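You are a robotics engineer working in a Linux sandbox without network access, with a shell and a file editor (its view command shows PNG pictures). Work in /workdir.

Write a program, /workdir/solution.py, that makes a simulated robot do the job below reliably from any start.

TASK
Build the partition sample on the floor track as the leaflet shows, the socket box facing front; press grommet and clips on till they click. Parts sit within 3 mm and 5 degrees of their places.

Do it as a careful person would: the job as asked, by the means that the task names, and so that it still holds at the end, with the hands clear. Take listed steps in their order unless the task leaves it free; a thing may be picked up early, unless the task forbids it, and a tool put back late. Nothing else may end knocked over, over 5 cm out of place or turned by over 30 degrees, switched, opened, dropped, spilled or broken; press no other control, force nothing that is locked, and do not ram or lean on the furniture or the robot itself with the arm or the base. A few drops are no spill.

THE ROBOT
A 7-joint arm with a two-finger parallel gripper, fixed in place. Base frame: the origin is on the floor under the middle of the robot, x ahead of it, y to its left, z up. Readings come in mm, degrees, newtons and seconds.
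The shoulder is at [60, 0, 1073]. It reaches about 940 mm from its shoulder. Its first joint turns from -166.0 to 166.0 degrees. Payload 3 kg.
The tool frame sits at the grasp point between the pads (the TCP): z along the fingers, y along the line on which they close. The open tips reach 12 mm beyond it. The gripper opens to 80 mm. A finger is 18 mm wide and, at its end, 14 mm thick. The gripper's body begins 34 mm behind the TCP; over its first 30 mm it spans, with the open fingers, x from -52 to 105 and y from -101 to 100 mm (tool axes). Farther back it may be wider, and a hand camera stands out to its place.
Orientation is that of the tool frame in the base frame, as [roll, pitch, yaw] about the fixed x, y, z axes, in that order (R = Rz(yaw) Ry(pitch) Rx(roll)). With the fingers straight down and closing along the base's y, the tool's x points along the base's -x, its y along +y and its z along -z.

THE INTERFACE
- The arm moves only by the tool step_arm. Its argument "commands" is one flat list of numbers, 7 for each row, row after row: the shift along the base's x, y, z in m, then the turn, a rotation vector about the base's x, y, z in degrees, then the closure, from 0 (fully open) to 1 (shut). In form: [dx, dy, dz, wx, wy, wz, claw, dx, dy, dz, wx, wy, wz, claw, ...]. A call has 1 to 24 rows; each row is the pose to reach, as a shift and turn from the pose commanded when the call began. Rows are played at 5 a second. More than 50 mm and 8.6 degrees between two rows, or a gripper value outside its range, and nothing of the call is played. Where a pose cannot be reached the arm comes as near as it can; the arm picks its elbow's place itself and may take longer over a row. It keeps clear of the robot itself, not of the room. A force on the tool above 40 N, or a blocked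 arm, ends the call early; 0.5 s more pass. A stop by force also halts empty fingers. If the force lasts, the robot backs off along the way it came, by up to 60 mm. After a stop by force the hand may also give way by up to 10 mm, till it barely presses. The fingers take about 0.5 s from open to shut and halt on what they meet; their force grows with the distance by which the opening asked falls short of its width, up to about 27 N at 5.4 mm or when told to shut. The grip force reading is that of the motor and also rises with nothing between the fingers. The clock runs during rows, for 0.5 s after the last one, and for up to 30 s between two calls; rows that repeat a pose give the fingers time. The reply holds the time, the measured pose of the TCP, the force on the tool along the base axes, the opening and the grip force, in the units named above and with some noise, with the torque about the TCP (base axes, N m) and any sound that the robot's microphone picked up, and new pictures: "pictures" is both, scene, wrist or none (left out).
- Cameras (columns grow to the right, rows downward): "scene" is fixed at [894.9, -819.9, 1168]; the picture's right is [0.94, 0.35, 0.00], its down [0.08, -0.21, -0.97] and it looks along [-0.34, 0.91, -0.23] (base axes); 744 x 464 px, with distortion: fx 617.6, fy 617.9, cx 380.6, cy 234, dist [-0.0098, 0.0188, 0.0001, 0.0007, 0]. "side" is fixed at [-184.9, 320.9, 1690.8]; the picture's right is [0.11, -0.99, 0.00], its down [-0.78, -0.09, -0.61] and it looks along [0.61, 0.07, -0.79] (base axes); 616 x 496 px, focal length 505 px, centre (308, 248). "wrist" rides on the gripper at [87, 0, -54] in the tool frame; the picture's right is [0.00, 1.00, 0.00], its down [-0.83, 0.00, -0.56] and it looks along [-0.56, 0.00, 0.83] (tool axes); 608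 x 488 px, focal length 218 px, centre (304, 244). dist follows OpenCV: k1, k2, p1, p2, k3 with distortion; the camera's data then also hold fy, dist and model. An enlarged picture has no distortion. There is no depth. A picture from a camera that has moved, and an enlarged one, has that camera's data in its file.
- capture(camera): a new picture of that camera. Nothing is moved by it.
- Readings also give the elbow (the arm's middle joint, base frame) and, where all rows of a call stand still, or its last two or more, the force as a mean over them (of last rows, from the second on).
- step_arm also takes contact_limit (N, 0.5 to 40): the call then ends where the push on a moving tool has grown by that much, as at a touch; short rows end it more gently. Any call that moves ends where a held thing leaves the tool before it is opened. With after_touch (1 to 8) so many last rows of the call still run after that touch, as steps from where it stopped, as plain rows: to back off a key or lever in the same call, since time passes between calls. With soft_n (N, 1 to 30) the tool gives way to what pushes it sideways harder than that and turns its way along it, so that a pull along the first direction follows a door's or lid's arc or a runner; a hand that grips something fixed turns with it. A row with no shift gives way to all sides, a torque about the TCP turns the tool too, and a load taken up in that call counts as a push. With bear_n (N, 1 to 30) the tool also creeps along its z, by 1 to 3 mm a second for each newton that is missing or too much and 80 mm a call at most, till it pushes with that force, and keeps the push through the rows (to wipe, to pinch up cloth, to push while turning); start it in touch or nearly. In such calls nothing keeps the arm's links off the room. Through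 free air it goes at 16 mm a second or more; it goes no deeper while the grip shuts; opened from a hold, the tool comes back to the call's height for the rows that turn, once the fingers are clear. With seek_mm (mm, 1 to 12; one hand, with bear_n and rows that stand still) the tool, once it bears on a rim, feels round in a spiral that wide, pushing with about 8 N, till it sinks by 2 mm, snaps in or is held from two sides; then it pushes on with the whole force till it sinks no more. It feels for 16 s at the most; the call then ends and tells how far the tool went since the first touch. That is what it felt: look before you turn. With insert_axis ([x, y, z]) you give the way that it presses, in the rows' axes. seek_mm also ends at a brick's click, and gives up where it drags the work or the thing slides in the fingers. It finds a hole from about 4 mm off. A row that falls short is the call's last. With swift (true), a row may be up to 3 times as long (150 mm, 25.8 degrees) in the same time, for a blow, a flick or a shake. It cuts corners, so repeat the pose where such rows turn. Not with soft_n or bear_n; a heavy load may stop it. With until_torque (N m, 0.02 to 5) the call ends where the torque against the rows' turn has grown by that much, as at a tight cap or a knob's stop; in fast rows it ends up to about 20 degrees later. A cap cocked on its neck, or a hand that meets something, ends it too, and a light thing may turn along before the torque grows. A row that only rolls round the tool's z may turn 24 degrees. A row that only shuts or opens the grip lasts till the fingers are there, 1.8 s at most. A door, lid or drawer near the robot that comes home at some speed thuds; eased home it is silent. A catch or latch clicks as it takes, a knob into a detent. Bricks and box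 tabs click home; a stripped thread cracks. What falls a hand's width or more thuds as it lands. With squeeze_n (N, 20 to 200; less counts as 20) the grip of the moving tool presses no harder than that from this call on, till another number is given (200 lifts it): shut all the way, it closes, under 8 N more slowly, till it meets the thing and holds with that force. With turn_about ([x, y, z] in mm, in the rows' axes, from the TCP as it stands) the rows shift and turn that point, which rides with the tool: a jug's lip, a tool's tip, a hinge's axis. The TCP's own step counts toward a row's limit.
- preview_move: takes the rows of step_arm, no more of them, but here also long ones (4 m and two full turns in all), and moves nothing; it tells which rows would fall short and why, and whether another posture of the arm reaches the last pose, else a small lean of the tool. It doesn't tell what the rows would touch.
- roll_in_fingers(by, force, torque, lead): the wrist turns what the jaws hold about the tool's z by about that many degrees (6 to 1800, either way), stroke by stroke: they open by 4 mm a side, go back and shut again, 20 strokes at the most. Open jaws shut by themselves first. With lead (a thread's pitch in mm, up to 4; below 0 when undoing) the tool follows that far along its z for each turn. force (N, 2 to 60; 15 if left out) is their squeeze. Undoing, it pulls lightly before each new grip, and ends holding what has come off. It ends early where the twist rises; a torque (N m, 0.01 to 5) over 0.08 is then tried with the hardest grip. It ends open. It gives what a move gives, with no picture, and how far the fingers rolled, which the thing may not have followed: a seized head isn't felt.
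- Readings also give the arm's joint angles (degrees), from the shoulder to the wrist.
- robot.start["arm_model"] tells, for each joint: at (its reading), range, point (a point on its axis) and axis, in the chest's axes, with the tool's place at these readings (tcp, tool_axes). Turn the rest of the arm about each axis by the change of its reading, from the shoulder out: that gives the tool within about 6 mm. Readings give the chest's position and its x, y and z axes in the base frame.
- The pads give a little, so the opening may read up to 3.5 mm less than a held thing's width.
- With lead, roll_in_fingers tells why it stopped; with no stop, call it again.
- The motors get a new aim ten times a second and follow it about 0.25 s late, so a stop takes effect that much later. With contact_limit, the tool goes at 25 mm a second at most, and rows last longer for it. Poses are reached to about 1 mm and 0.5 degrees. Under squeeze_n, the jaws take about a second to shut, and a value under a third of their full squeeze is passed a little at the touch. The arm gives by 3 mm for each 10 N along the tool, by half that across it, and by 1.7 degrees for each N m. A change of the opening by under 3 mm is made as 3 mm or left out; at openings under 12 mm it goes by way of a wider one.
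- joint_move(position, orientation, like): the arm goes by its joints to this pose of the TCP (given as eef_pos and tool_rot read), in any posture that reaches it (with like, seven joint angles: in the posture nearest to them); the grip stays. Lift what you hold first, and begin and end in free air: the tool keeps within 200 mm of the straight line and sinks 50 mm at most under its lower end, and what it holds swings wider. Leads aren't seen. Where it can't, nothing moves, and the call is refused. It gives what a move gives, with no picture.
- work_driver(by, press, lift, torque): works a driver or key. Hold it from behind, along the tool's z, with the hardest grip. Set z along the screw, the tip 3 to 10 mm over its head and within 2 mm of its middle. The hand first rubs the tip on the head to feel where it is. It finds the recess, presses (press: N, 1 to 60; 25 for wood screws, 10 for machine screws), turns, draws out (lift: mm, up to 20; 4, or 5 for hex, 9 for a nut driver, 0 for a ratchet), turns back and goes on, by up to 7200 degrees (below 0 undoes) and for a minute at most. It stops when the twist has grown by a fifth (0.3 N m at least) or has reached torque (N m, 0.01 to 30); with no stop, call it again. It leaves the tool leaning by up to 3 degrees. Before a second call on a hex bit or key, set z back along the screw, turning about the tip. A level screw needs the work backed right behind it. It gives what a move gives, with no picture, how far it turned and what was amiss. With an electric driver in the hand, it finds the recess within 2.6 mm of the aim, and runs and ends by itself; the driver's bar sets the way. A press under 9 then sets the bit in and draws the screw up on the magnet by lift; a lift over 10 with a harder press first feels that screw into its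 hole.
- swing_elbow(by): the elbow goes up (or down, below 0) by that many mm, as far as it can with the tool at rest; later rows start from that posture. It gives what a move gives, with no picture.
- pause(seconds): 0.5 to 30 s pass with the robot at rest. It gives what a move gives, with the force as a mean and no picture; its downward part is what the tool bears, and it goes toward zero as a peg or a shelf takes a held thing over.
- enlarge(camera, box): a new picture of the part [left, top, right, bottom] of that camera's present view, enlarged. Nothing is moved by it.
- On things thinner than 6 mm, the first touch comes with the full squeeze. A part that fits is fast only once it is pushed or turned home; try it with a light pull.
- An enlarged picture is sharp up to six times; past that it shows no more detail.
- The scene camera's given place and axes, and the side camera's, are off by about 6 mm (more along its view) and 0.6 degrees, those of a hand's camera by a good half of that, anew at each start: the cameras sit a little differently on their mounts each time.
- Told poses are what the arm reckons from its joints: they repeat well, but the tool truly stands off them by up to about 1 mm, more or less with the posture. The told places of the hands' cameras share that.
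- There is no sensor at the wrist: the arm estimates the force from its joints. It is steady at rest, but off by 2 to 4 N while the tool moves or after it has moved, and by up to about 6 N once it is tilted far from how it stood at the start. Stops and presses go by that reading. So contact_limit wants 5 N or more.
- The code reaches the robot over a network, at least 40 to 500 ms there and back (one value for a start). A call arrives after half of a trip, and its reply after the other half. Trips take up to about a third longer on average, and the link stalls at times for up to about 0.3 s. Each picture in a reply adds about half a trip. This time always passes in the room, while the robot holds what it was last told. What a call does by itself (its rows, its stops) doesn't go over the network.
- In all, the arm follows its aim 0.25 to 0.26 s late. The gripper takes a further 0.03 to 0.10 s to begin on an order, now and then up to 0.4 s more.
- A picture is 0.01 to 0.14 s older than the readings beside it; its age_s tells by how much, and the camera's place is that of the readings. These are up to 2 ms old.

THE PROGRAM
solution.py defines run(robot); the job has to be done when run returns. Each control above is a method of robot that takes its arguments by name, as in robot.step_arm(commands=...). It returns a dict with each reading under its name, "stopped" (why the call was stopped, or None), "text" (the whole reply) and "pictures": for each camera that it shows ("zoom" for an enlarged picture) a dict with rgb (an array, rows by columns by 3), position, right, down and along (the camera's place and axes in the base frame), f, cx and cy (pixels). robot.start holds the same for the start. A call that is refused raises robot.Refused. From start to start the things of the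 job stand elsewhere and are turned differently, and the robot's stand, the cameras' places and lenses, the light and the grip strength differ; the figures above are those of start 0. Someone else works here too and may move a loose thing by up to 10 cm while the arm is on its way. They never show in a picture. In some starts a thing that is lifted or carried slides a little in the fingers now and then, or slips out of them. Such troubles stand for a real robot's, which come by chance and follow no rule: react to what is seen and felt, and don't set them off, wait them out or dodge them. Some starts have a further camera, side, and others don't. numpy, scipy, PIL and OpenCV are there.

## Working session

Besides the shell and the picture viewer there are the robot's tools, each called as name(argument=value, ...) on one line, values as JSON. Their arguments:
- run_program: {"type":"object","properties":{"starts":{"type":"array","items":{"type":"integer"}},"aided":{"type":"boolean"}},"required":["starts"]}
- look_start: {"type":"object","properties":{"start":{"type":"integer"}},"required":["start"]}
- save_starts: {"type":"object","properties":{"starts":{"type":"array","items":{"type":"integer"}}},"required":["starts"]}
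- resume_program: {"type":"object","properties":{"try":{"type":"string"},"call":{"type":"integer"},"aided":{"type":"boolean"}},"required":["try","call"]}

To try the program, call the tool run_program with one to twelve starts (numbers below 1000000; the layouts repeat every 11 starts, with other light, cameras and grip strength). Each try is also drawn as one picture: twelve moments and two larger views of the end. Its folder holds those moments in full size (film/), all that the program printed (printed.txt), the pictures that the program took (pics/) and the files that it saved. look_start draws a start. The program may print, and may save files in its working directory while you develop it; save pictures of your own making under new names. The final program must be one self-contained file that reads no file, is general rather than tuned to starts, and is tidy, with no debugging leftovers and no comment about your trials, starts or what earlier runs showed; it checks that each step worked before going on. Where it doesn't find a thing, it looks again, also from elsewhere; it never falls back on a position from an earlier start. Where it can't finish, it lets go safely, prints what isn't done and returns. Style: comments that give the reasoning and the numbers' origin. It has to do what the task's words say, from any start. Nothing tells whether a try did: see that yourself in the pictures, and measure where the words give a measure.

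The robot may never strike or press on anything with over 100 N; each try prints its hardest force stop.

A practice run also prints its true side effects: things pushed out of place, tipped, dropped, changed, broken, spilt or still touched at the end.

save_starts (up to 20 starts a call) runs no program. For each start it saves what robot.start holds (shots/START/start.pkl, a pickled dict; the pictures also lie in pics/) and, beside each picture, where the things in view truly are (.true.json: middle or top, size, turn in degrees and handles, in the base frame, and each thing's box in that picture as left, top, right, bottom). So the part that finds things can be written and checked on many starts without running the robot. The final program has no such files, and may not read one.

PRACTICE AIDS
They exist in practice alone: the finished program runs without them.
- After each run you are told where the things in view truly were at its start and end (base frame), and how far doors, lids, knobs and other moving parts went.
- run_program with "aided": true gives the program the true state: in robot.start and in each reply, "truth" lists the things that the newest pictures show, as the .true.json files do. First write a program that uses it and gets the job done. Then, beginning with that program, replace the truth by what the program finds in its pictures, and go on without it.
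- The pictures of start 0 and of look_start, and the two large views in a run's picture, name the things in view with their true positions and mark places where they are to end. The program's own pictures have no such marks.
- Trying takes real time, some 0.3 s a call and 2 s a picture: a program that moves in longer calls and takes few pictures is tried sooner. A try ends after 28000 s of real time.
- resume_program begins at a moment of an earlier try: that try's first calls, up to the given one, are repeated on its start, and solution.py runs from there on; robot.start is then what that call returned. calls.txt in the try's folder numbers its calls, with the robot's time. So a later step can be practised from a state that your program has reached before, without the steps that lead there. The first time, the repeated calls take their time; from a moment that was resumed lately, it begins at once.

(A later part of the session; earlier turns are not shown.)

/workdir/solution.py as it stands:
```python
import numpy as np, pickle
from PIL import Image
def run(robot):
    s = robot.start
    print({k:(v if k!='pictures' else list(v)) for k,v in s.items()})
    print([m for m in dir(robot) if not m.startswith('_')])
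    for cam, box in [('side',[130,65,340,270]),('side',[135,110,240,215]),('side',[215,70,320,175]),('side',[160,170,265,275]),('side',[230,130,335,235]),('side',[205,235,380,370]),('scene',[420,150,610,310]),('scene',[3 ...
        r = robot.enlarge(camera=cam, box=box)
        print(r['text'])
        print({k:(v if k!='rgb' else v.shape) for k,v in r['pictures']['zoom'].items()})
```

View /workdir/runs/002_start0/pics/001_zoom.png

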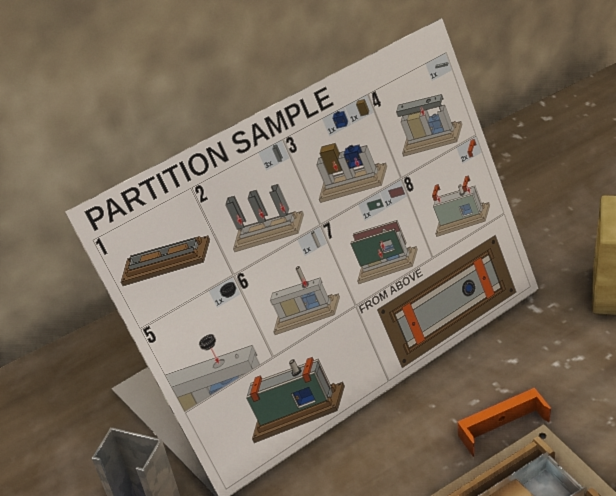

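View /workdir/runs/002_start0/pics/002_zoom.png

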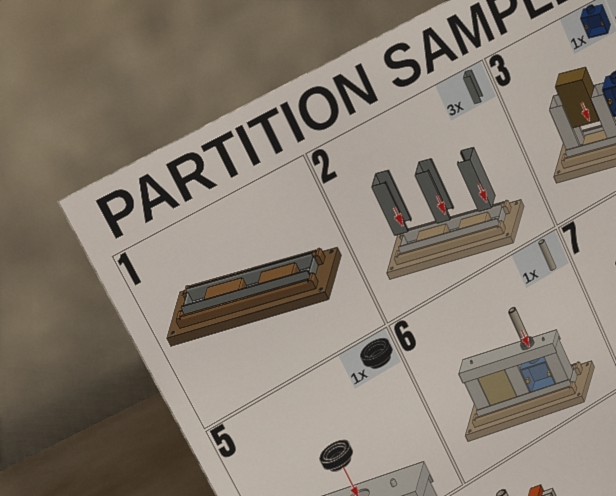

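View /workdir/runs/002_start0/pics/003_zoom.png

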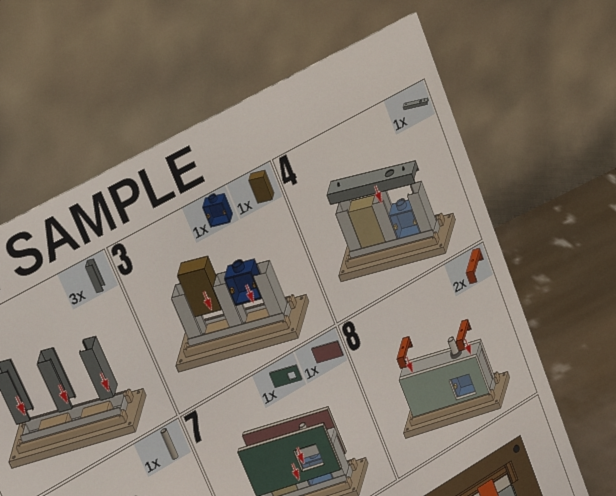

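View /workdir/runs/002_start0/pics/006_zoom.png

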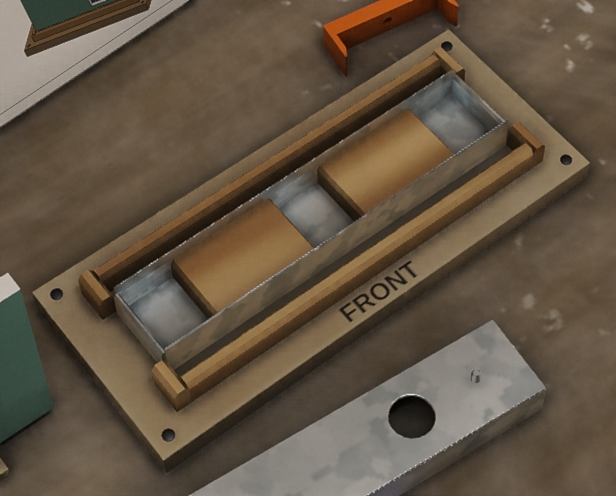

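View /workdir/runs/002_start0/film.png

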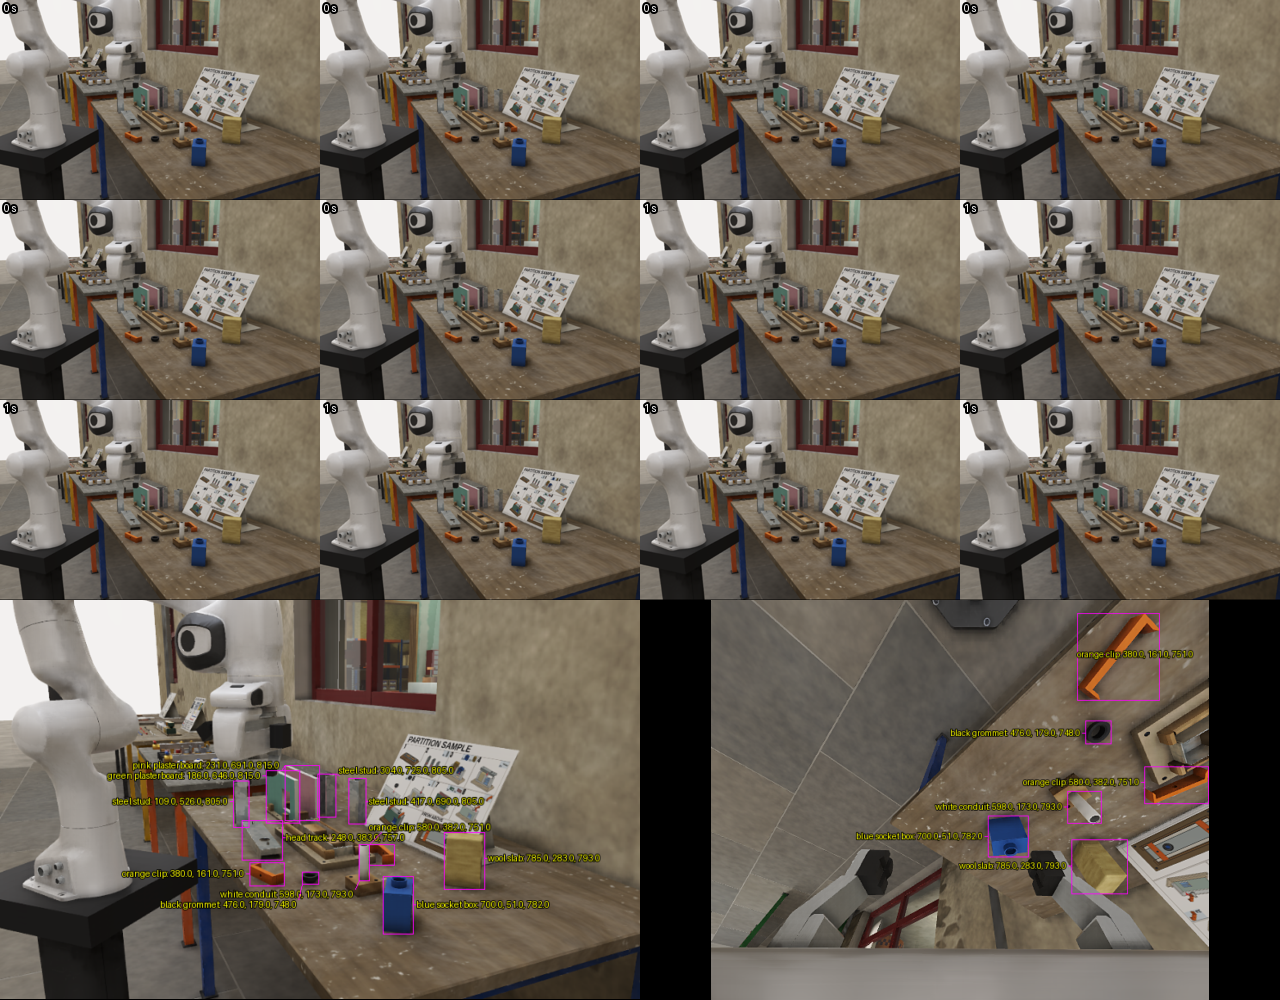

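```bash
cd /workdir; cat > mont.py <<'EOF'
import sys
from PIL import Image, ImageDraw
def mont(files, out, cols=3, scale=1.0, labels=None):
    ims=[Image.open(f).convert('RGB') if isinstance(f,str) else (f if isinstance(f,Image.Image) else Image.fromarray(f)) for f in files]
    ims=[i.resize((int(i.width*scale),int(i.height*scale)),Image.LANCZOS) for i in ims]
    w=max(i.width for i in ims);h=max(i.height for i in ims)
    rows=(len(ims)+cols-1)//cols
    M=Image.new('RGB',(w*cols,h*rows))
    d=ImageDraw.Draw(M)
    for k,i in enumerate(ims):
        M.paste(i,((k%cols)*w,(k//cols)*h))
        l=labels[k] if labels else (files[k][-30:] if isinstance(files[k],str) else str(k))
        d.text(((k%cols)*w+3,(k//cols)*h+3),str(l),fill=(255,255,0))
    M.save(out)
if __name__=='__main__':
    mont(sys.argv[4:],sys.argv[1],int(sys.argv[2]),float(sys.argv[3]))
EOF
mkdir -p v
python3 mont.py v/a.png 3 0.9 shots/{0,1,2,3,4,5,6,7,8,9,10,11}/pics/000_scene.png
python3 mont.py v/b.png 4 0.8 shots/{0,1,2,3,4,5,6,7,8,9,10,11}/pics/000_side.png
python3 - <<'EOF'
import pickle,json,numpy as np
for s in range(20):
    st=pickle.load(open(f'shots/{s}/start.pkl','rb'))
    th={}
    for c in ['scene','wrist','side']:
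        for t in json.load(open(f'shots/{s}/pics/000_{c}.true.json'))['things']:
            th[(t['name'],tuple(t['centre']))]=t
    print(s, st['eef_pos'], st['tool_rot'], st['chest position'], st['arm_model']['point'][0], {c:(np.round(p['position']).tolist(), p['rgb'].shape, p['f']) for c,p in st['pictures'].items()})
    if s<12:
      for k,t in sorted(th.items()): print('    ',t['name'],t['centre'],t['size'],t['yaw'],t['tilt'],t['foot_top_z'])
EOF
```

```text
0 [485.5, -55.9, 1016.8] [180.0, 0.0, 180.0] [-0.1, 0.0, 1073.0] [60.0, 0.0, 0.0] {'scene': ([895.0, -820.0, 1168.0], (464, 744, 3), 617.6), 'wrist': ([400.0, -56.0, 1070.0], (488, 608, 3), 217.6), 'side': ([-185.0, 321.0, 1691.0], (496, 616, 3), 505.0)}
     black grommet [476.0, 179.0, 748.0] [35.0, 35.0, 16.0] 158.0 0 [740.0, 756.0]
     blue socket box [700.0, 51.0, 782.0] [74.0, 47.0, 85.0] 100.0 0 [740.0, 825.0]
     green plasterboard [186.0, 646.0, 815.0] [262.0, 12.0, 134.0] -45.0 0 [748.0, 882.0]
     head track [248.0, 383.0, 757.0] [262.0, 53.0, 34.0] -51.0 0 [740.0, 774.0]
     orange clip [380.0, 161.0, 751.0] [22.0, 89.0, 31.0] -118.0 90 [740.0, 762.0]
     orange clip [580.0, 382.0, 751.0] [22.0, 89.0, 31.0] 36.0 90 [740.0, 762.0]
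     pink plasterboard [231.0, 691.0, 815.0] [262.0, 12.0, 134.0] -45.0 0 [748.0, 882.0]
     steel stud [109.0, 526.0, 805.0] [35.0, 48.0, 130.0] -143.0 0 [740.0, 870.0]
     steel stud [304.0, 725.0, 805.0] [35.0, 48.0, 130.0] -120.0 0 [740.0, 870.0]
     steel stud [417.0, 690.0, 805.0] [35.0, 48.0, 130.0] 171.0 0 [740.0, 870.0]
     white conduit [598.0, 173.0, 793.0] [20.0, 20.0, 90.0] -135.0 0 [748.0, 838.0]
     wool slab [785.0, 283.0, 793.0] [73.0, 46.0, 107.0] -178.0 0 [740.0, 847.0]
1 [368.1, 324.8, 1058.8] [-180.0, 0.0, -180.0] [-0.1, 0.1, 1073.0] [60.0, 0.0, 0.0] {'scene': ([1358.0, -6.0, 1291.0], (464, 744, 3), 617.6), 'wrist': ([281.0, 325.0, 1112.0], (488, 608, 3), 217.6), 'side': ([-470.0, 136.0, 1418.0], (496, 616, 3), 520.4)}
     black grommet [484.0, 503.0, 748.0] [35.0, 35.0, 16.0] -71.0 0 [740.0, 756.0]
     blue socket box [636.0, 641.0, 782.0] [74.0, 47.0, 85.0] 130.0 0 [740.0, 825.0]
     green plasterboard [-75.0, 538.0, 815.0] [262.0, 12.0, 134.0] 0.0 0 [748.0, 882.0]
     head track [174.0, 387.0, 757.0] [262.0, 53.0, 34.0] -7.0 0 [740.0, 774.0]
     orange clip [366.0, 379.0, 751.0] [22.0, 89.0, 31.0] 138.0 90 [740.0, 762.0]
     orange clip [431.0, 682.0, 751.0] [22.0, 89.0, 31.0] -115.0 90 [740.0, 762.0]
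     pink plasterboard [-75.0, 602.0, 815.0] [262.0, 12.0, 134.0] 0.0 0 [748.0, 882.0]
     steel stud [-165.0, 360.0, 805.0] [35.0, 48.0, 130.0] 151.0 0 [740.0, 870.0]
     steel stud [-43.0, 335.0, 805.0] [35.0, 48.0, 130.0] 140.0 0 [740.0, 870.0]
     steel stud [178.0, 718.0, 805.0] [35.0, 48.0, 130.0] 51.0 0 [740.0, 870.0]
     white conduit [550.0, 495.0, 793.0] [20.0, 20.0, 90.0] -90.0 0 [748.0, 838.0]
     wool slab [496.0, 398.0, 793.0] [73.0, 46.0, 107.0] 157.0 0 [740.0, 847.0]
2 [158.8, -476.9, 1012.5] [-179.9, 0.0, -179.9] [-0.1, 0.1, 1073.0] [60.0, 0.0, 0.0] {'scene': ([856.0, 473.0, 1286.0], (464, 744, 3), 617.6), 'wrist': ([73.0, -477.0, 1065.0], (488, 608, 3), 217.6), 'side': ([978.0, 351.0, 1925.0], (496, 616, 3), 676.6)}
     black grommet [388.0, -620.0, 748.0] [35.0, 35.0, 16.0] 155.0 0 [740.0, 756.0]
     blue socket box [484.0, -656.0, 782.0] [74.0, 47.0, 85.0] 90.0 0 [740.0, 825.0]
     green plasterboard [787.0, -115.0, 815.0] [262.0, 12.0, 134.0] -135.0 0 [748.0, 882.0]
     head track [468.0, -193.0, 757.0] [262.0, 53.0, 34.0] 29.0 0 [740.0, 774.0]
     orange clip [215.0, -467.0, 751.0] [22.0, 89.0, 31.0] 138.0 90 [740.0, 762.0]
     orange clip [255.0, -623.0, 751.0] [22.0, 89.0, 31.0] -85.0 90 [740.0, 762.0]
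     pink plasterboard [832.0, -161.0, 815.0] [262.0, 12.0, 134.0] -135.0 0 [748.0, 882.0]
     steel stud [659.0, -46.0, 805.0] [35.0, 48.0, 130.0] -177.0 0 [740.0, 870.0]
     steel stud [696.0, -361.0, 805.0] [35.0, 48.0, 130.0] -143.0 0 [740.0, 870.0]
     steel stud [938.0, -216.0, 805.0] [35.0, 48.0, 130.0] -103.0 0 [740.0, 870.0]
     white conduit [315.0, -527.0, 793.0] [20.0, 20.0, 90.0] 135.0 0 [748.0, 838.0]
     wool slab [436.0, -560.0, 793.0] [73.0, 46.0, 107.0] 157.0 0 [740.0, 847.0]
3 [265.2, 408.4, 1028.2] [-180.0, 0.0, -180.0] [-0.2, 0.1, 1073.1] [60.0, 0.0, 0.0] {'scene': ([636.0, -410.0, 1096.0], (464, 744, 3), 600.6), 'wrist': ([178.0, 408.0, 1081.0], (488, 608, 3), 217.6), 'side': ([429.0, -474.0, 1819.0], (496, 616, 3), 681.4)}
     black grommet [381.0, 355.0, 748.0] [35.0, 35.0, 16.0] 91.0 0 [740.0, 756.0]
     blue socket box [764.0, 410.0, 782.0] [74.0, 47.0, 85.0] 126.0 0 [740.0, 825.0]
     green plasterboard [186.0, 716.0, 815.0] [262.0, 12.0, 134.0] -45.0 0 [748.0, 882.0]
     head track [269.0, 340.0, 757.0] [262.0, 53.0, 34.0] -41.0 0 [740.0, 774.0]
     orange clip [468.0, 289.0, 751.0] [22.0, 89.0, 31.0] -101.0 90 [740.0, 762.0]
     orange clip [566.0, 356.0, 751.0] [22.0, 89.0, 31.0] -25.0 90 [740.0, 762.0]
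     pink plasterboard [231.0, 762.0, 815.0] [262.0, 12.0, 134.0] -45.0 0 [748.0, 882.0]
     steel stud [-12.0, 651.0, 805.0] [35.0, 48.0, 130.0] -159.0 0 [740.0, 870.0]
     steel stud [134.0, 697.0, 805.0] [35.0, 48.0, 130.0] 126.0 0 [740.0, 870.0]
     steel stud [293.0, 820.0, 805.0] [35.0, 48.0, 130.0] 70.0 0 [740.0, 870.0]
     white conduit [597.0, 244.0, 793.0] [20.0, 20.0, 90.0] -135.0 0 [748.0, 838.0]
     wool slab [679.0, 452.0, 793.0] [73.0, 46.0, 107.0] -129.0 0 [740.0, 847.0]
4 [112.7, 544.5, 996.3] [-179.9, 0.0, -180.0] [-0.0, 0.3, 1073.2] [60.0, 0.0, 0.0] {'scene': ([448.0, -381.0, 1227.0], (464, 744, 3), 617.6), 'wrist': ([26.0, 545.0, 1049.0], (488, 608, 3), 217.6), 'side': ([-113.0, 733.0, 1656.0], (496, 616, 3), 509.5)}
     black grommet [552.0, 244.0, 748.0] [35.0, 35.0, 16.0] 158.0 0 [740.0, 756.0]
     blue socket box [767.0, 286.0, 782.0] [74.0, 47.0, 85.0] -94.0 0 [740.0, 825.0]
     green plasterboard [257.0, 787.0, 815.0] [262.0, 12.0, 134.0] -45.0 0 [748.0, 882.0]
     head track [344.0, 491.0, 757.0] [262.0, 53.0, 34.0] -59.0 0 [740.0, 774.0]
     orange clip [472.0, 231.0, 751.0] [22.0, 89.0, 31.0] -133.0 90 [740.0, 762.0]
     orange clip [504.0, 322.0, 751.0] [22.0, 89.0, 31.0] -90.0 90 [740.0, 762.0]
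     pink plasterboard [302.0, 832.0, 815.0] [262.0, 12.0, 134.0] -45.0 0 [748.0, 882.0]
     steel stud [118.0, 674.0, 805.0] [35.0, 48.0, 130.0] -134.0 0 [740.0, 870.0]
     steel stud [240.0, 649.0, 805.0] [35.0, 48.0, 130.0] -128.0 0 [740.0, 870.0]
     steel stud [600.0, 575.0, 805.0] [35.0, 48.0, 130.0] 28.0 0 [740.0, 870.0]
     white conduit [668.0, 315.0, 793.0] [20.0, 20.0, 90.0] -135.0 0 [748.0, 838.0]
     wool slab [556.0, 701.0, 793.0] [73.0, 46.0, 107.0] 70.0 0 [740.0, 847.0]
5 [257.4, 397.2, 1031.3] [-179.9, 0.0, 180.0] [0.1, -0.1, 1073.0] [60.0, 0.0, 0.0] {'scene': ([1114.0, -667.0, 1308.0], (464, 744, 3), 617.6), 'wrist': ([172.0, 398.0, 1084.0], (488, 608, 3), 217.6), 'side': ([682.0, -210.0, 1647.0], (496, 616, 3), 471.8)}
     black grommet [605.0, 221.0, 748.0] [35.0, 35.0, 16.0] 1.0 0 [740.0, 756.0]
     blue socket box [800.0, 156.0, 782.0] [74.0, 47.0, 85.0] 179.0 0 [740.0, 825.0]
     green plasterboard [257.0, 646.0, 815.0] [262.0, 12.0, 134.0] -45.0 0 [748.0, 882.0]
     head track [307.0, 353.0, 757.0] [262.0, 53.0, 34.0] 126.0 0 [740.0, 774.0]
     orange clip [446.0, 163.0, 751.0] [22.0, 89.0, 31.0] -138.0 90 [740.0, 762.0]
     orange clip [729.0, 35.0, 751.0] [22.0, 89.0, 31.0] 140.0 90 [740.0, 762.0]
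     pink plasterboard [302.0, 691.0, 815.0] [262.0, 12.0, 134.0] -45.0 0 [748.0, 882.0]
     steel stud [37.0, 671.0, 805.0] [35.0, 48.0, 130.0] -46.0 0 [740.0, 870.0]
     steel stud [161.0, 581.0, 805.0] [35.0, 48.0, 130.0] 130.0 0 [740.0, 870.0]
     steel stud [406.0, 714.0, 805.0] [35.0, 48.0, 130.0] 47.0 0 [740.0, 870.0]
     white conduit [668.0, 173.0, 793.0] [20.0, 20.0, 90.0] -135.0 0 [748.0, 838.0]
     wool slab [632.0, 119.0, 793.0] [73.0, 46.0, 107.0] -66.0 0 [740.0, 847.0]
6 [364.2, 425.5, 1048.9] [-180.0, 0.0, 180.0] [-0.1, 0.0, 1073.1] [60.0, 0.0, 0.0] {'scene': ([1101.0, -634.0, 1208.0], (464, 744, 3), 617.6), 'wrist': ([278.0, 425.0, 1102.0], (488, 608, 3), 217.6), 'side': ([411.0, -434.0, 1938.0], (496, 616, 3), 681.4)}
     black grommet [479.0, 180.0, 748.0] [35.0, 35.0, 16.0] -46.0 0 [740.0, 756.0]
     blue socket box [698.0, 316.0, 782.0] [74.0, 47.0, 85.0] 8.0 0 [740.0, 825.0]
     green plasterboard [186.0, 716.0, 815.0] [262.0, 12.0, 134.0] -45.0 0 [748.0, 882.0]
     head track [288.0, 393.0, 757.0] [262.0, 53.0, 34.0] -69.0 0 [740.0, 774.0]
     leaflet [670.0, 638.0, 873.0] [420.0, 193.0, 265.0] -42.0 0 [740.0, 1005.0]
     orange clip [411.0, 231.0, 751.0] [22.0, 89.0, 31.0] 12.0 90 [740.0, 762.0]
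     orange clip [759.0, 200.0, 751.0] [22.0, 89.0, 31.0] 178.0 90 [740.0, 762.0]
     pink plasterboard [231.0, 762.0, 815.0] [262.0, 12.0, 134.0] -45.0 0 [748.0, 882.0]
     steel stud [123.0, 633.0, 805.0] [35.0, 48.0, 130.0] -23.0 0 [740.0, 870.0]
     steel stud [321.0, 753.0, 805.0] [35.0, 48.0, 130.0] 19.0 0 [740.0, 870.0]
     steel stud [456.0, 573.0, 805.0] [35.0, 48.0, 130.0] -169.0 0 [740.0, 870.0]
     white conduit [598.0, 244.0, 793.0] [20.0, 20.0, 90.0] -135.0 0 [748.0, 838.0]
     wool slab [607.0, 370.0, 793.0] [73.0, 46.0, 107.0] -121.0 0 [740.0, 847.0]
7 [348.2, -182.3, 1067.8] [180.0, 0.0, 179.9] [-0.1, -0.2, 1072.9] [60.0, 0.0, 0.0] {'scene': ([171.0, 970.0, 1198.0], (464, 744, 3), 617.6), 'wrist': ([261.0, -182.0, 1121.0], (488, 608, 3), 217.6), 'side': ([100.0, 588.0, 1658.0], (496, 616, 3), 518.1)}
     black grommet [489.0, -299.0, 748.0] [35.0, 35.0, 16.0] 37.0 0 [740.0, 756.0]
     blue socket box [580.0, -168.0, 782.0] [74.0, 47.0, 85.0] -60.0 0 [740.0, 825.0]
     green plasterboard [488.0, 425.0, 815.0] [262.0, 12.0, 134.0] -90.0 0 [748.0, 882.0]
     head track [320.0, 88.0, 757.0] [262.0, 53.0, 34.0] -108.0 0 [740.0, 774.0]
     orange clip [286.0, -246.0, 751.0] [22.0, 89.0, 31.0] 29.0 90 [740.0, 762.0]
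     orange clip [635.0, -67.0, 751.0] [22.0, 89.0, 31.0] -95.0 90 [740.0, 762.0]
     pink plasterboard [552.0, 425.0, 815.0] [262.0, 12.0, 134.0] -90.0 0 [748.0, 882.0]
     steel stud [283.0, 420.0, 805.0] [35.0, 48.0, 130.0] -2.0 0 [740.0, 870.0]
     steel stud [436.0, 323.0, 805.0] [35.0, 48.0, 130.0] 60.0 0 [740.0, 870.0]
     steel stud [748.0, 341.0, 805.0] [35.0, 48.0, 130.0] -125.0 0 [740.0, 870.0]
     white conduit [445.0, -200.0, 793.0] [20.0, 20.0, 90.0] 180.0 0 [748.0, 838.0]
     wool slab [628.0, 141.0, 793.0] [73.0, 46.0, 107.0] -176.0 0 [740.0, 847.0]
8 [393.3, 283.3, 1069.6] [-180.0, -0.1, 180.0] [-0.0, 0.1, 1072.9] [60.0, 0.0, 0.0] {'scene': ([585.0, -366.0, 1298.0], (464, 744, 3), 586.8), 'wrist': ([307.0, 283.0, 1122.0], (488, 608, 3), 217.6), 'side': ([-426.0, 372.0, 1566.0], (496, 616, 3), 492.5)}
     black grommet [430.0, 653.0, 748.0] [35.0, 35.0, 16.0] -130.0 0 [740.0, 756.0]
     blue socket box [668.0, 411.0, 782.0] [74.0, 47.0, 85.0] 139.0 0 [740.0, 825.0]
     green plasterboard [115.0, 787.0, 815.0] [262.0, 12.0, 134.0] -45.0 0 [748.0, 882.0]
     head track [211.0, 455.0, 757.0] [262.0, 53.0, 34.0] 161.0 0 [740.0, 774.0]
     orange clip [525.0, 425.0, 751.0] [22.0, 89.0, 31.0] -26.0 90 [740.0, 762.0]
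     orange clip [575.0, 231.0, 751.0] [22.0, 89.0, 31.0] 53.0 90 [740.0, 762.0]
     pink plasterboard [160.0, 832.0, 815.0] [262.0, 12.0, 134.0] -45.0 0 [748.0, 882.0]
     steel stud [61.0, 555.0, 805.0] [35.0, 48.0, 130.0] 177.0 0 [740.0, 870.0]
     steel stud [104.0, 661.0, 805.0] [35.0, 48.0, 130.0] -25.0 0 [740.0, 870.0]
     steel stud [296.0, 797.0, 805.0] [35.0, 48.0, 130.0] -134.0 0 [740.0, 870.0]
     white conduit [527.0, 315.0, 793.0] [20.0, 20.0, 90.0] -135.0 0 [748.0, 838.0]
     wool slab [676.0, 240.0, 793.0] [73.0, 46.0, 107.0] 118.0 0 [740.0, 847.0]
9 [457.2, 205.7, 1003.1] [-180.0, 0.0, -180.0] [-0.0, 0.1, 1073.1] [60.0, 0.0, 0.0] {'scene': ([558.0, -418.0, 1155.0], (464, 744, 3), 590.8), 'wrist': ([370.0, 205.0, 1056.0], (488, 608, 3), 217.6), 'side': ([-154.0, 874.0, 1598.0], (496, 616, 3), 423.5)}
     black grommet [413.0, 576.0, 748.0] [35.0, 35.0, 16.0] -142.0 0 [740.0, 756.0]
     blue socket box [627.0, 318.0, 782.0] [74.0, 47.0, 85.0] 41.0 0 [740.0, 825.0]
     green plasterboard [115.0, 716.0, 815.0] [262.0, 12.0, 134.0] -45.0 0 [748.0, 882.0]
     head track [309.0, 286.0, 757.0] [262.0, 53.0, 34.0] 126.0 0 [740.0, 774.0]
     orange clip [478.0, 288.0, 751.0] [22.0, 89.0, 31.0] 110.0 90 [740.0, 762.0]
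     orange clip [504.0, 154.0, 751.0] [22.0, 89.0, 31.0] 103.0 90 [740.0, 762.0]
     pink plasterboard [161.0, 762.0, 815.0] [262.0, 12.0, 134.0] -45.0 0 [748.0, 882.0]
     steel stud [196.0, 466.0, 805.0] [35.0, 48.0, 130.0] -137.0 0 [740.0, 870.0]
     steel stud [234.0, 827.0, 805.0] [35.0, 48.0, 130.0] 120.0 0 [740.0, 870.0]
     steel stud [308.0, 647.0, 805.0] [35.0, 48.0, 130.0] -48.0 0 [740.0, 870.0]
     white conduit [527.0, 244.0, 793.0] [20.0, 20.0, 90.0] -135.0 0 [748.0, 838.0]
     wool slab [731.0, 226.0, 793.0] [73.0, 46.0, 107.0] 21.0 0 [740.0, 847.0]
10 [347.8, 438.6, 1071.7] [-179.9, 0.0, -180.0] [-0.0, 0.2, 1072.9] [60.0, 0.0, 0.0] {'scene': ([773.0, -232.0, 1286.0], (464, 744, 3), 481.1), 'wrist': ([261.0, 438.0, 1124.0], (488, 608, 3), 217.6), 'side': ([-386.0, 612.0, 1567.0], (496, 616, 3), 546.1)}
     black grommet [422.0, 645.0, 748.0] [35.0, 35.0, 16.0] -85.0 0 [740.0, 756.0]
     blue socket box [646.0, 364.0, 782.0] [74.0, 47.0, 85.0] 10.0 0 [740.0, 825.0]
     green plasterboard [115.0, 787.0, 815.0] [262.0, 12.0, 134.0] -45.0 0 [748.0, 882.0]
     head track [205.0, 435.0, 757.0] [262.0, 53.0, 34.0] -49.0 0 [740.0, 774.0]
     orange clip [384.0, 298.0, 751.0] [22.0, 89.0, 31.0] 144.0 90 [740.0, 762.0]
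     orange clip [593.0, 201.0, 751.0] [22.0, 89.0, 31.0] -107.0 90 [740.0, 762.0]
     pink plasterboard [161.0, 832.0, 815.0] [262.0, 12.0, 134.0] -45.0 0 [748.0, 882.0]
     steel stud [48.0, 749.0, 805.0] [35.0, 48.0, 130.0] -152.0 0 [740.0, 870.0]
     steel stud [81.0, 590.0, 805.0] [35.0, 48.0, 130.0] -111.0 0 [740.0, 870.0]
     steel stud [222.0, 531.0, 805.0] [35.0, 48.0, 130.0] -47.0 0 [740.0, 870.0]
     white conduit [527.0, 315.0, 793.0] [20.0, 20.0, 90.0] -135.0 0 [748.0, 838.0]
     wool slab [590.0, 451.0, 793.0] [73.0, 46.0, 107.0] 66.0 0 [740.0, 847.0]
11 [403.7, 129.9, 1047.1] [-180.0, 0.0, 180.0] [-0.1, 0.1, 1073.0] [60.0, 0.0, 0.0] {'scene': ([767.0, -500.0, 1104.0], (464, 744, 3), 617.6), 'wrist': ([316.0, 130.0, 1100.0], (488, 608, 3), 217.6), 'side': ([-415.0, 486.0, 1426.0], (496, 616, 3), 515.9)}
     black grommet [476.0, 179.0, 748.0] [35.0, 35.0, 16.0] 158.0 0 [740.0, 756.0]
     blue socket box [700.0, 51.0, 782.0] [74.0, 47.0, 85.0] 100.0 0 [740.0, 825.0]
     green plasterboard [186.0, 646.0, 815.0] [262.0, 12.0, 134.0] -45.0 0 [748.0, 882.0]
     head track [248.0, 383.0, 757.0] [262.0, 53.0, 34.0] -51.0 0 [740.0, 774.0]
     orange clip [380.0, 161.0, 751.0] [22.0, 89.0, 31.0] -118.0 90 [740.0, 762.0]
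     orange clip [580.0, 382.0, 751.0] [22.0, 89.0, 31.0] 36.0 90 [740.0, 762.0]
     pink plasterboard [231.0, 691.0, 815.0] [262.0, 12.0, 134.0] -45.0 0 [748.0, 882.0]
     steel stud [109.0, 526.0, 805.0] [35.0, 48.0, 130.0] -143.0 0 [740.0, 870.0]
     steel stud [304.0, 725.0, 805.0] [35.0, 48.0, 130.0] -120.0 0 [740.0, 870.0]
     steel stud [417.0, 690.0, 805.0] [35.0, 48.0, 130.0] 171.0 0 [740.0, 870.0]
     white conduit [598.0, 173.0, 793.0] [20.0, 20.0, 90.0] -135.0 0 [748.0, 838.0]
     wool slab [785.0, 283.0, 793.0] [73.0, 46.0, 107.0] -178.0 0 [740.0, 847.0]
12 [214.3, 316.6, 1024.7] [-180.0, -0.1, 179.9] [-0.1, 0.0, 1073.2] [60.0, 0.0, 0.0] {'scene': ([911.0, -59.0, 1270.0], (464, 744, 3), 617.6), 'wrist': ([128.0, 317.0, 1078.0], (488, 608, 3), 217.6), 'side': ([-1142.0, 15.0, 1758.0], (496, 616, 3), 681.4)}
13 [375.9, -284.9, 1084.7] [180.0, 0.0, -180.0] [-0.1, 0.0, 1073.0] [60.0, 0.0, 0.0] {'scene': ([-333.0, -465.0, 1223.0], (464, 744, 3), 569.2), 'wrist': ([290.0, -285.0, 1138.0], (488, 608, 3), 217.6), 'side': ([827.0, 1086.0, 1794.0], (496, 616, 3), 681.4)}
14 [445.7, 26.9, 1077.0] [180.0, 0.0, 180.0] [-0.2, -0.0, 1073.0] [60.0, 0.0, 0.0] {'scene': ([973.0, -636.0, 1145.0], (464, 744, 3), 617.6), 'wrist': ([359.0, 26.0, 1130.0], (488, 608, 3), 217.6), 'side': ([-245.0, 449.0, 1698.0], (496, 616, 3), 421.8)}
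15 [354.8, 330.5, 1094.1] [-180.0, 0.0, 180.0] [0.0, -0.1, 1073.1] [60.0, 0.0, 0.0] {'scene': ([646.0, -732.0, 1183.0], (464, 744, 3), 617.6), 'wrist': ([268.0, 330.0, 1147.0], (488, 608, 3), 217.6), 'side': ([-170.0, 613.0, 1643.0], (496, 616, 3), 514.8)}
16 [408.3, 130.1, 1080.6] [-179.9, 0.0, -179.9] [0.0, 0.1, 1072.9] [60.0, 0.0, 0.0] {'scene': ([932.0, -371.0, 1246.0], (464, 744, 3), 487.1), 'wrist': ([322.0, 129.0, 1133.0], (488, 608, 3), 217.6), 'side': ([-1055.0, 564.0, 1810.0], (496, 616, 3), 681.4)}
17 [456.9, 52.5, 1074.5] [-180.0, 0.0, 180.0] [0.0, 0.1, 1073.1] [60.0, 0.0, 0.0] {'scene': ([653.0, -463.0, 1219.0], (464, 744, 3), 607.1), 'wrist': ([371.0, 53.0, 1127.0], (488, 608, 3), 217.6), 'side': ([-312.0, 362.0, 1623.0], (496, 616, 3), 490.2)}
18 [408.8, -291.2, 1062.3] [180.0, 0.0, -179.9] [-0.1, -0.1, 1073.0] [60.0, 0.0, 0.0] {'scene': ([276.0, -768.0, 1206.0], (464, 744, 3), 521.3), 'wrist': ([324.0, -292.0, 1114.0], (488, 608, 3), 217.6), 'side': ([3.0, 586.0, 1599.0], (496, 616, 3), 530.1)}
19 [351.7, 399.2, 996.7] [-180.0, 0.0, 180.0] [-0.1, 0.0, 1073.1] [60.0, 0.0, 0.0] {'scene': ([384.0, -413.0, 1299.0], (464, 744, 3), 576.5), 'wrist': ([264.0, 399.0, 1050.0], (488, 608, 3), 217.6), 'side': ([-465.0, 445.0, 1527.0], (496, 616, 3), 504.8)}
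```

View /workdir/v/a.png

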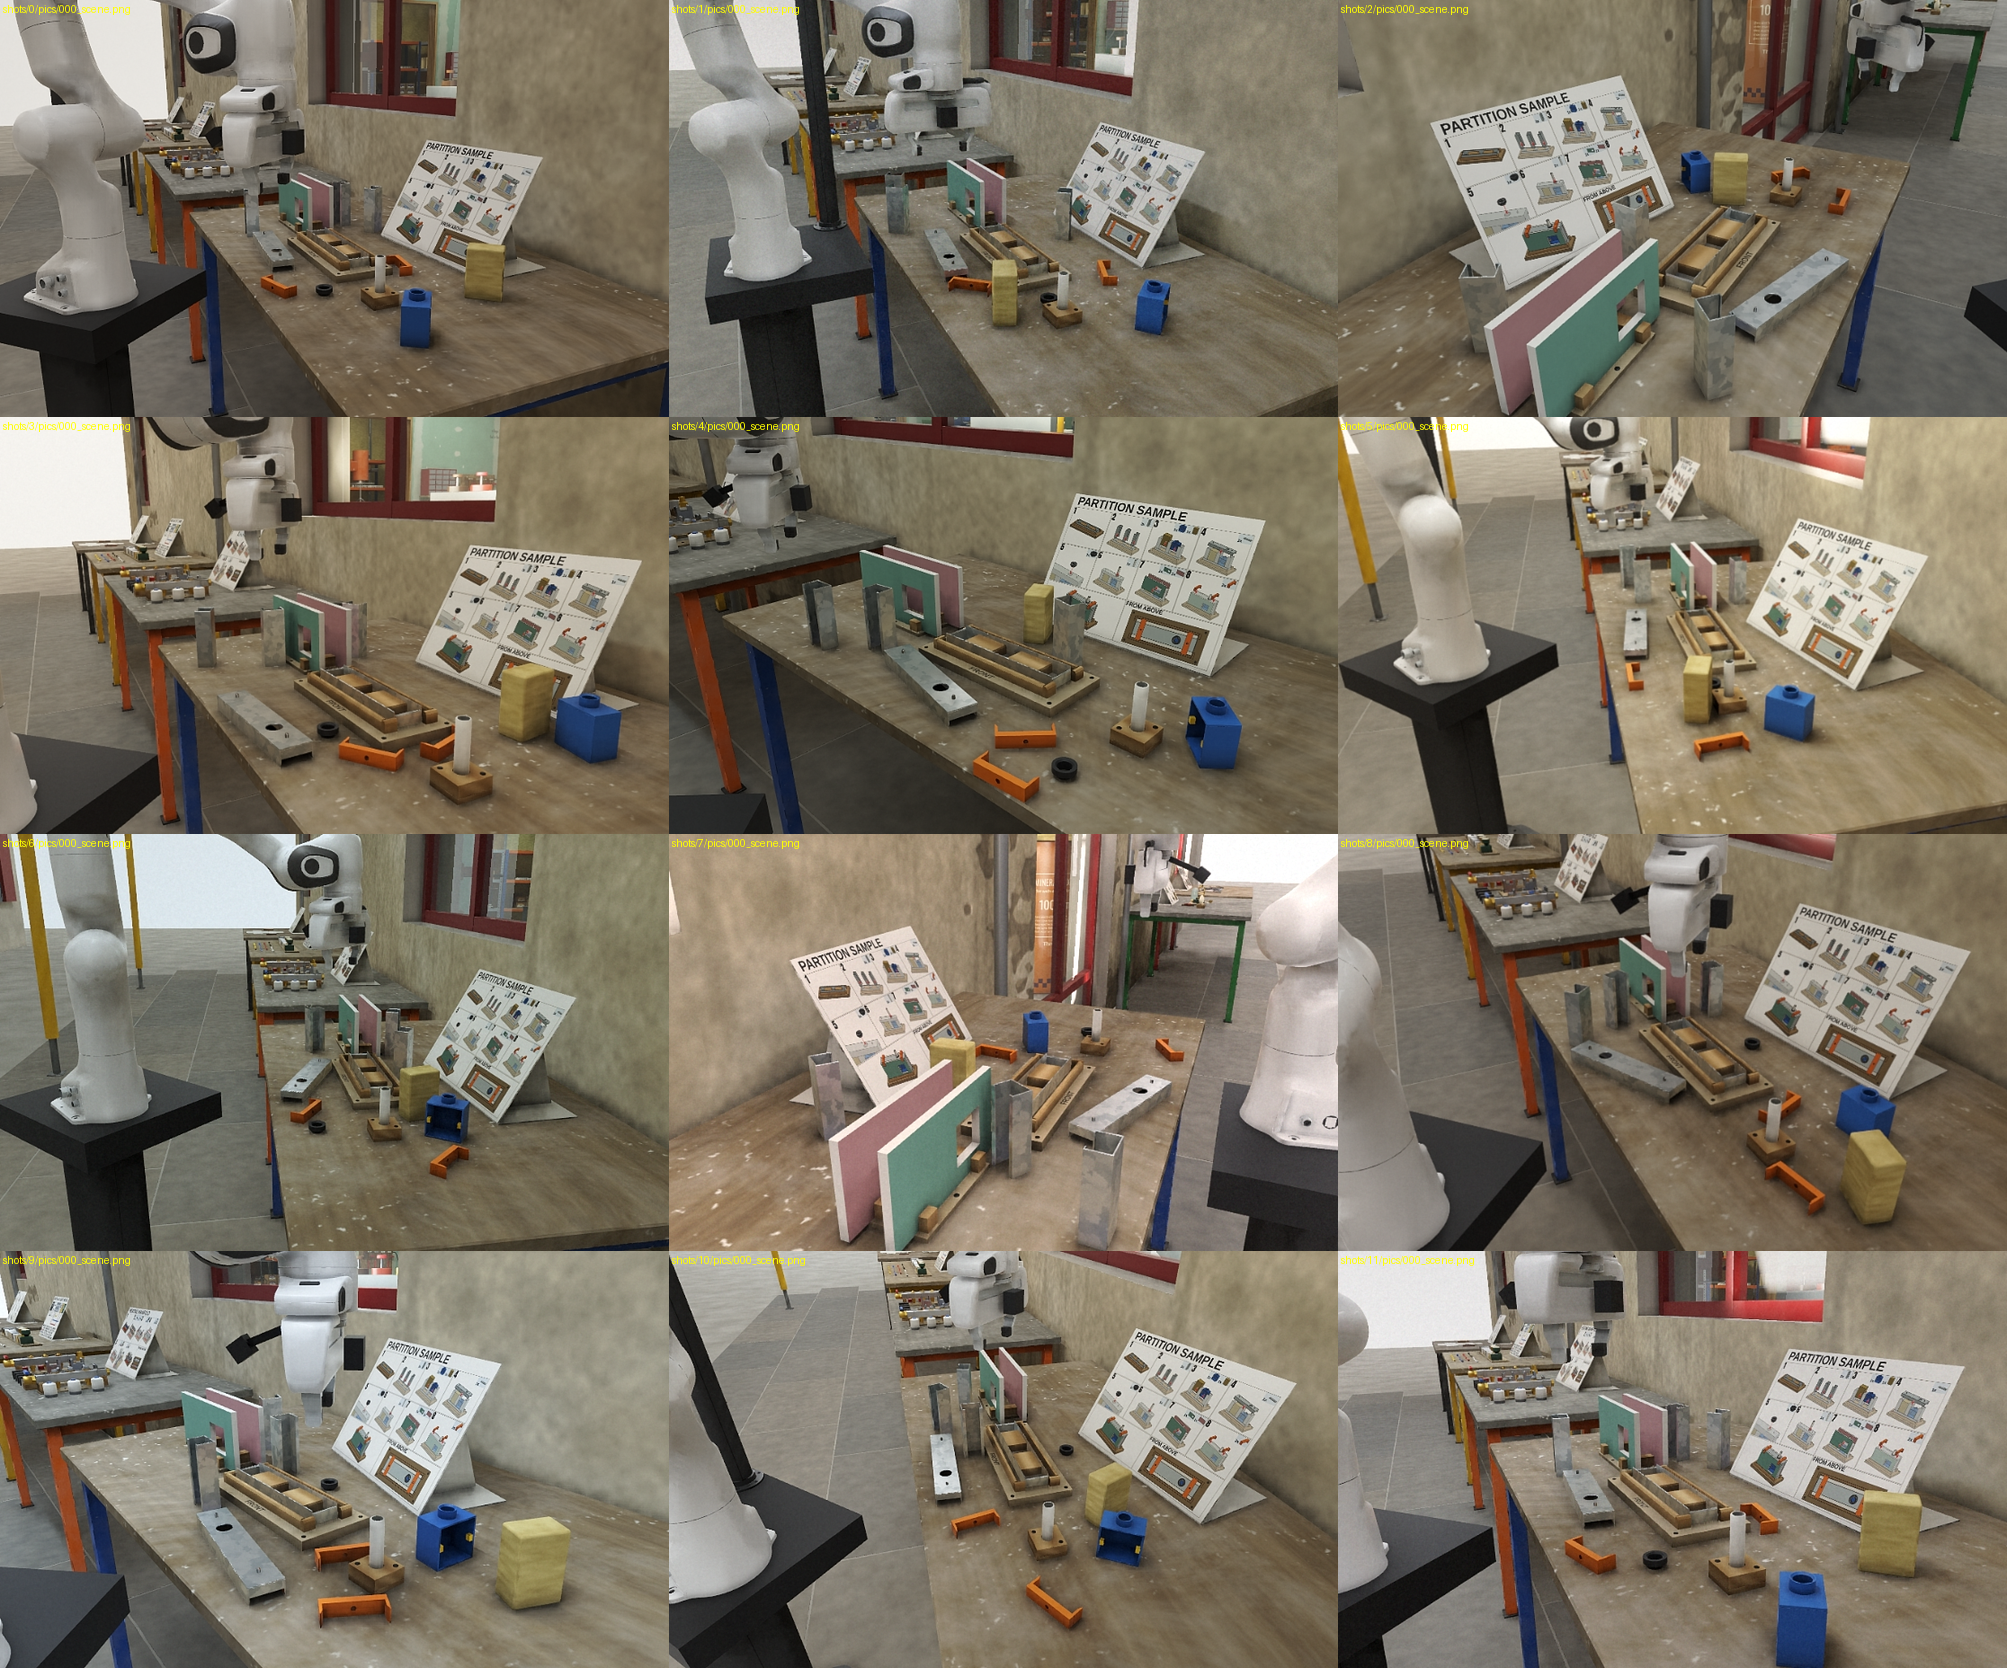

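View /workdir/v/b.png

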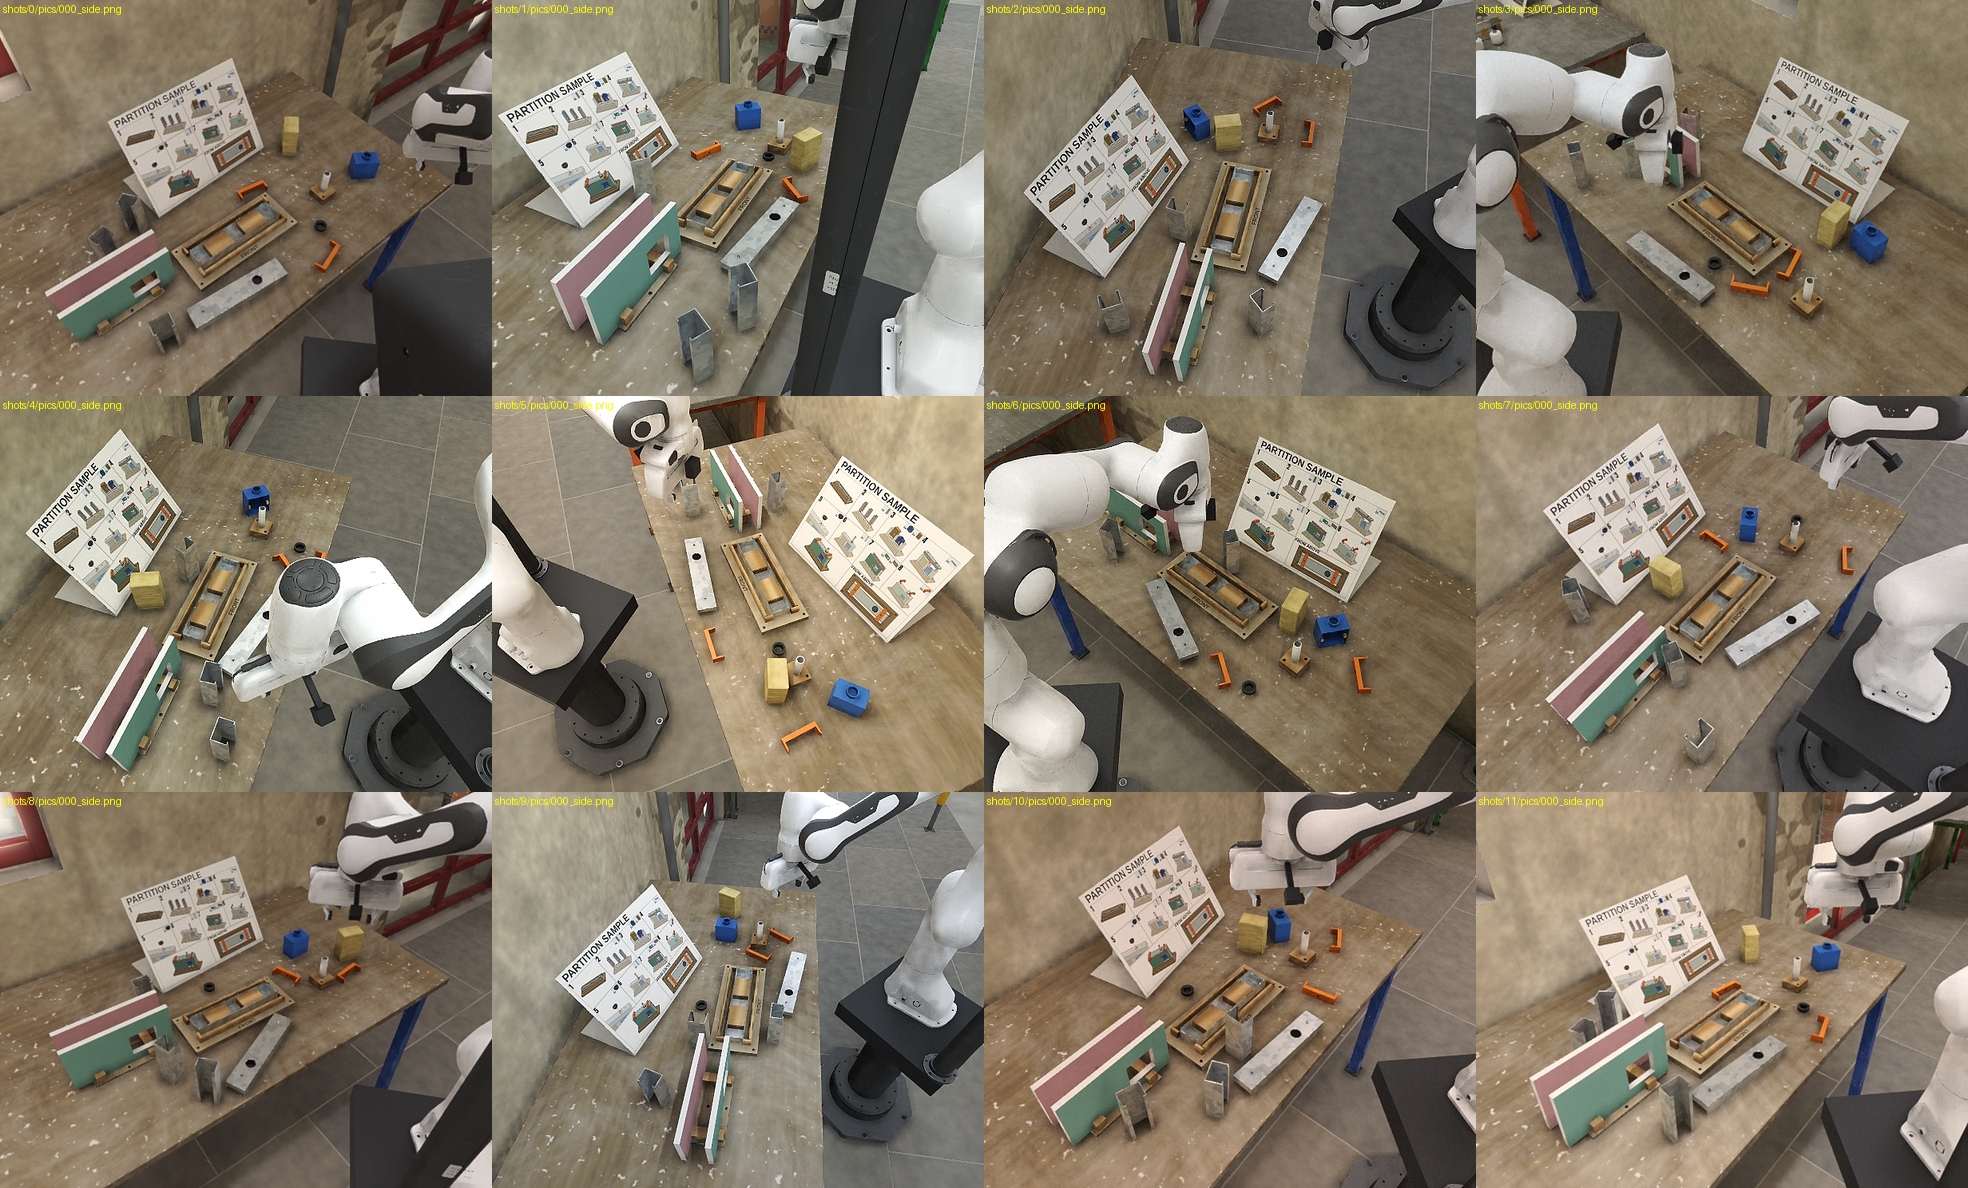

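```bash
cd /workdir; cat > base0.py <<'EOF'
import numpy as np, pickle, cv2
from scipy.spatial.transform import Rotation as Rot
def rz(a): return Rot.from_euler('z',a,degrees=True).as_matrix()
def rx(a): return Rot.from_euler('x',a,degrees=True).as_matrix()
def ry(a): return Rot.from_euler('y',a,degrees=True).as_matrix()
def down(yaw): return rz(yaw)@np.diag([-1.,1,-1])
class Arm:
    def __init__(s,robot):
        s.r=robot; s.take(robot.start); s.cp,s.cR=s.p.copy(),s.R.copy(); s.claw=0.; s.shots=[]
    def take(s,r):
        s.last=r
        s.p=np.array(r['eef_pos'],float); s.R=Rot.from_euler('xyz',r['tool_rot'],degrees=True).as_matrix()
        return r
    def move(s,p=None,R=None,claw=None,step=40,astep=8,hold=0,**kw):
        p=s.cp if p is None else np.array(p,float); R=s.cR if R is None else R
        if claw is not None: s.claw=claw
        p0,R0=s.cp.copy(),s.cR.copy()
        w=Rot.from_matrix(R@R0.T).as_rotvec()
        n=max(1,int(np.ceil(max(np.linalg.norm(p-p0)/step,np.degrees(np.linalg.norm(w))/astep))))
        ts=[(i+1)/n for i in range(n)]+[1]*hold
        while ts:
            part,ts=ts[:24],ts[24:]
            rows=[]
            for t in part:
                pp=p0+(p-p0)*t; RR=Rot.from_rotvec(w*t).as_matrix()@R0
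                rows+=list((pp-s.cp)/1000)+list(Rot.from_matrix(RR@s.cR.T).as_rotvec(degrees=True))+[s.claw]
            r=s.take(s.r.step_arm(commands=[float(x) for x in rows],**kw))
            s.cp,s.cR=pp,RR
            if r['stopped']:
                print('STOP',r['stopped']); s.cp,s.cR=s.p.copy(),s.R.copy(); break
        return r
    def shot(s,tag,box=None,cam='wrist'):
        r=s.r.capture(camera=cam) if box is None else s.r.enlarge(camera=cam,box=[int(b) for b in box])
        pic=r['pictures'][cam if box is None else 'zoom']
        s.shots.append(dict(tag=tag,pic=pic,p=s.p.copy(),R=s.R.copy(),truth=r.get('truth')))
        return pic
    def save(s,name='shots.pkl'): pickle.dump(s.shots,open(name,'wb'))
def proj(pic,P):
    d=np.asarray(P,float)-pic['position']
    z=d@pic['along']
    return np.stack([pic['cx']+pic['f']*(d@pic['right'])/z,pic['cy']+pic['f']*(d@pic['down'])/z],-1)
EOF
cat base0.py > solution.py; cat >> solution.py <<'EOF'
def run(robot):
    a=Arm(robot)
    B=rz(-45)
    def W(u,v,z): return B@np.array([u,v,z])
    r=a.move([485,-56,1080])
    print(r['text'])
    r=a.move(W(250,450,1080),down(45))
    r=a.move(W(72,690,1050),down(45)@ry(20))
    print(r['text'])
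    pic=a.shot('leaf')
    for box in [(150,60,460,310)]:
        a.shot('leaf',box)
    a.save()
EOF
```

```text
(no output)
```

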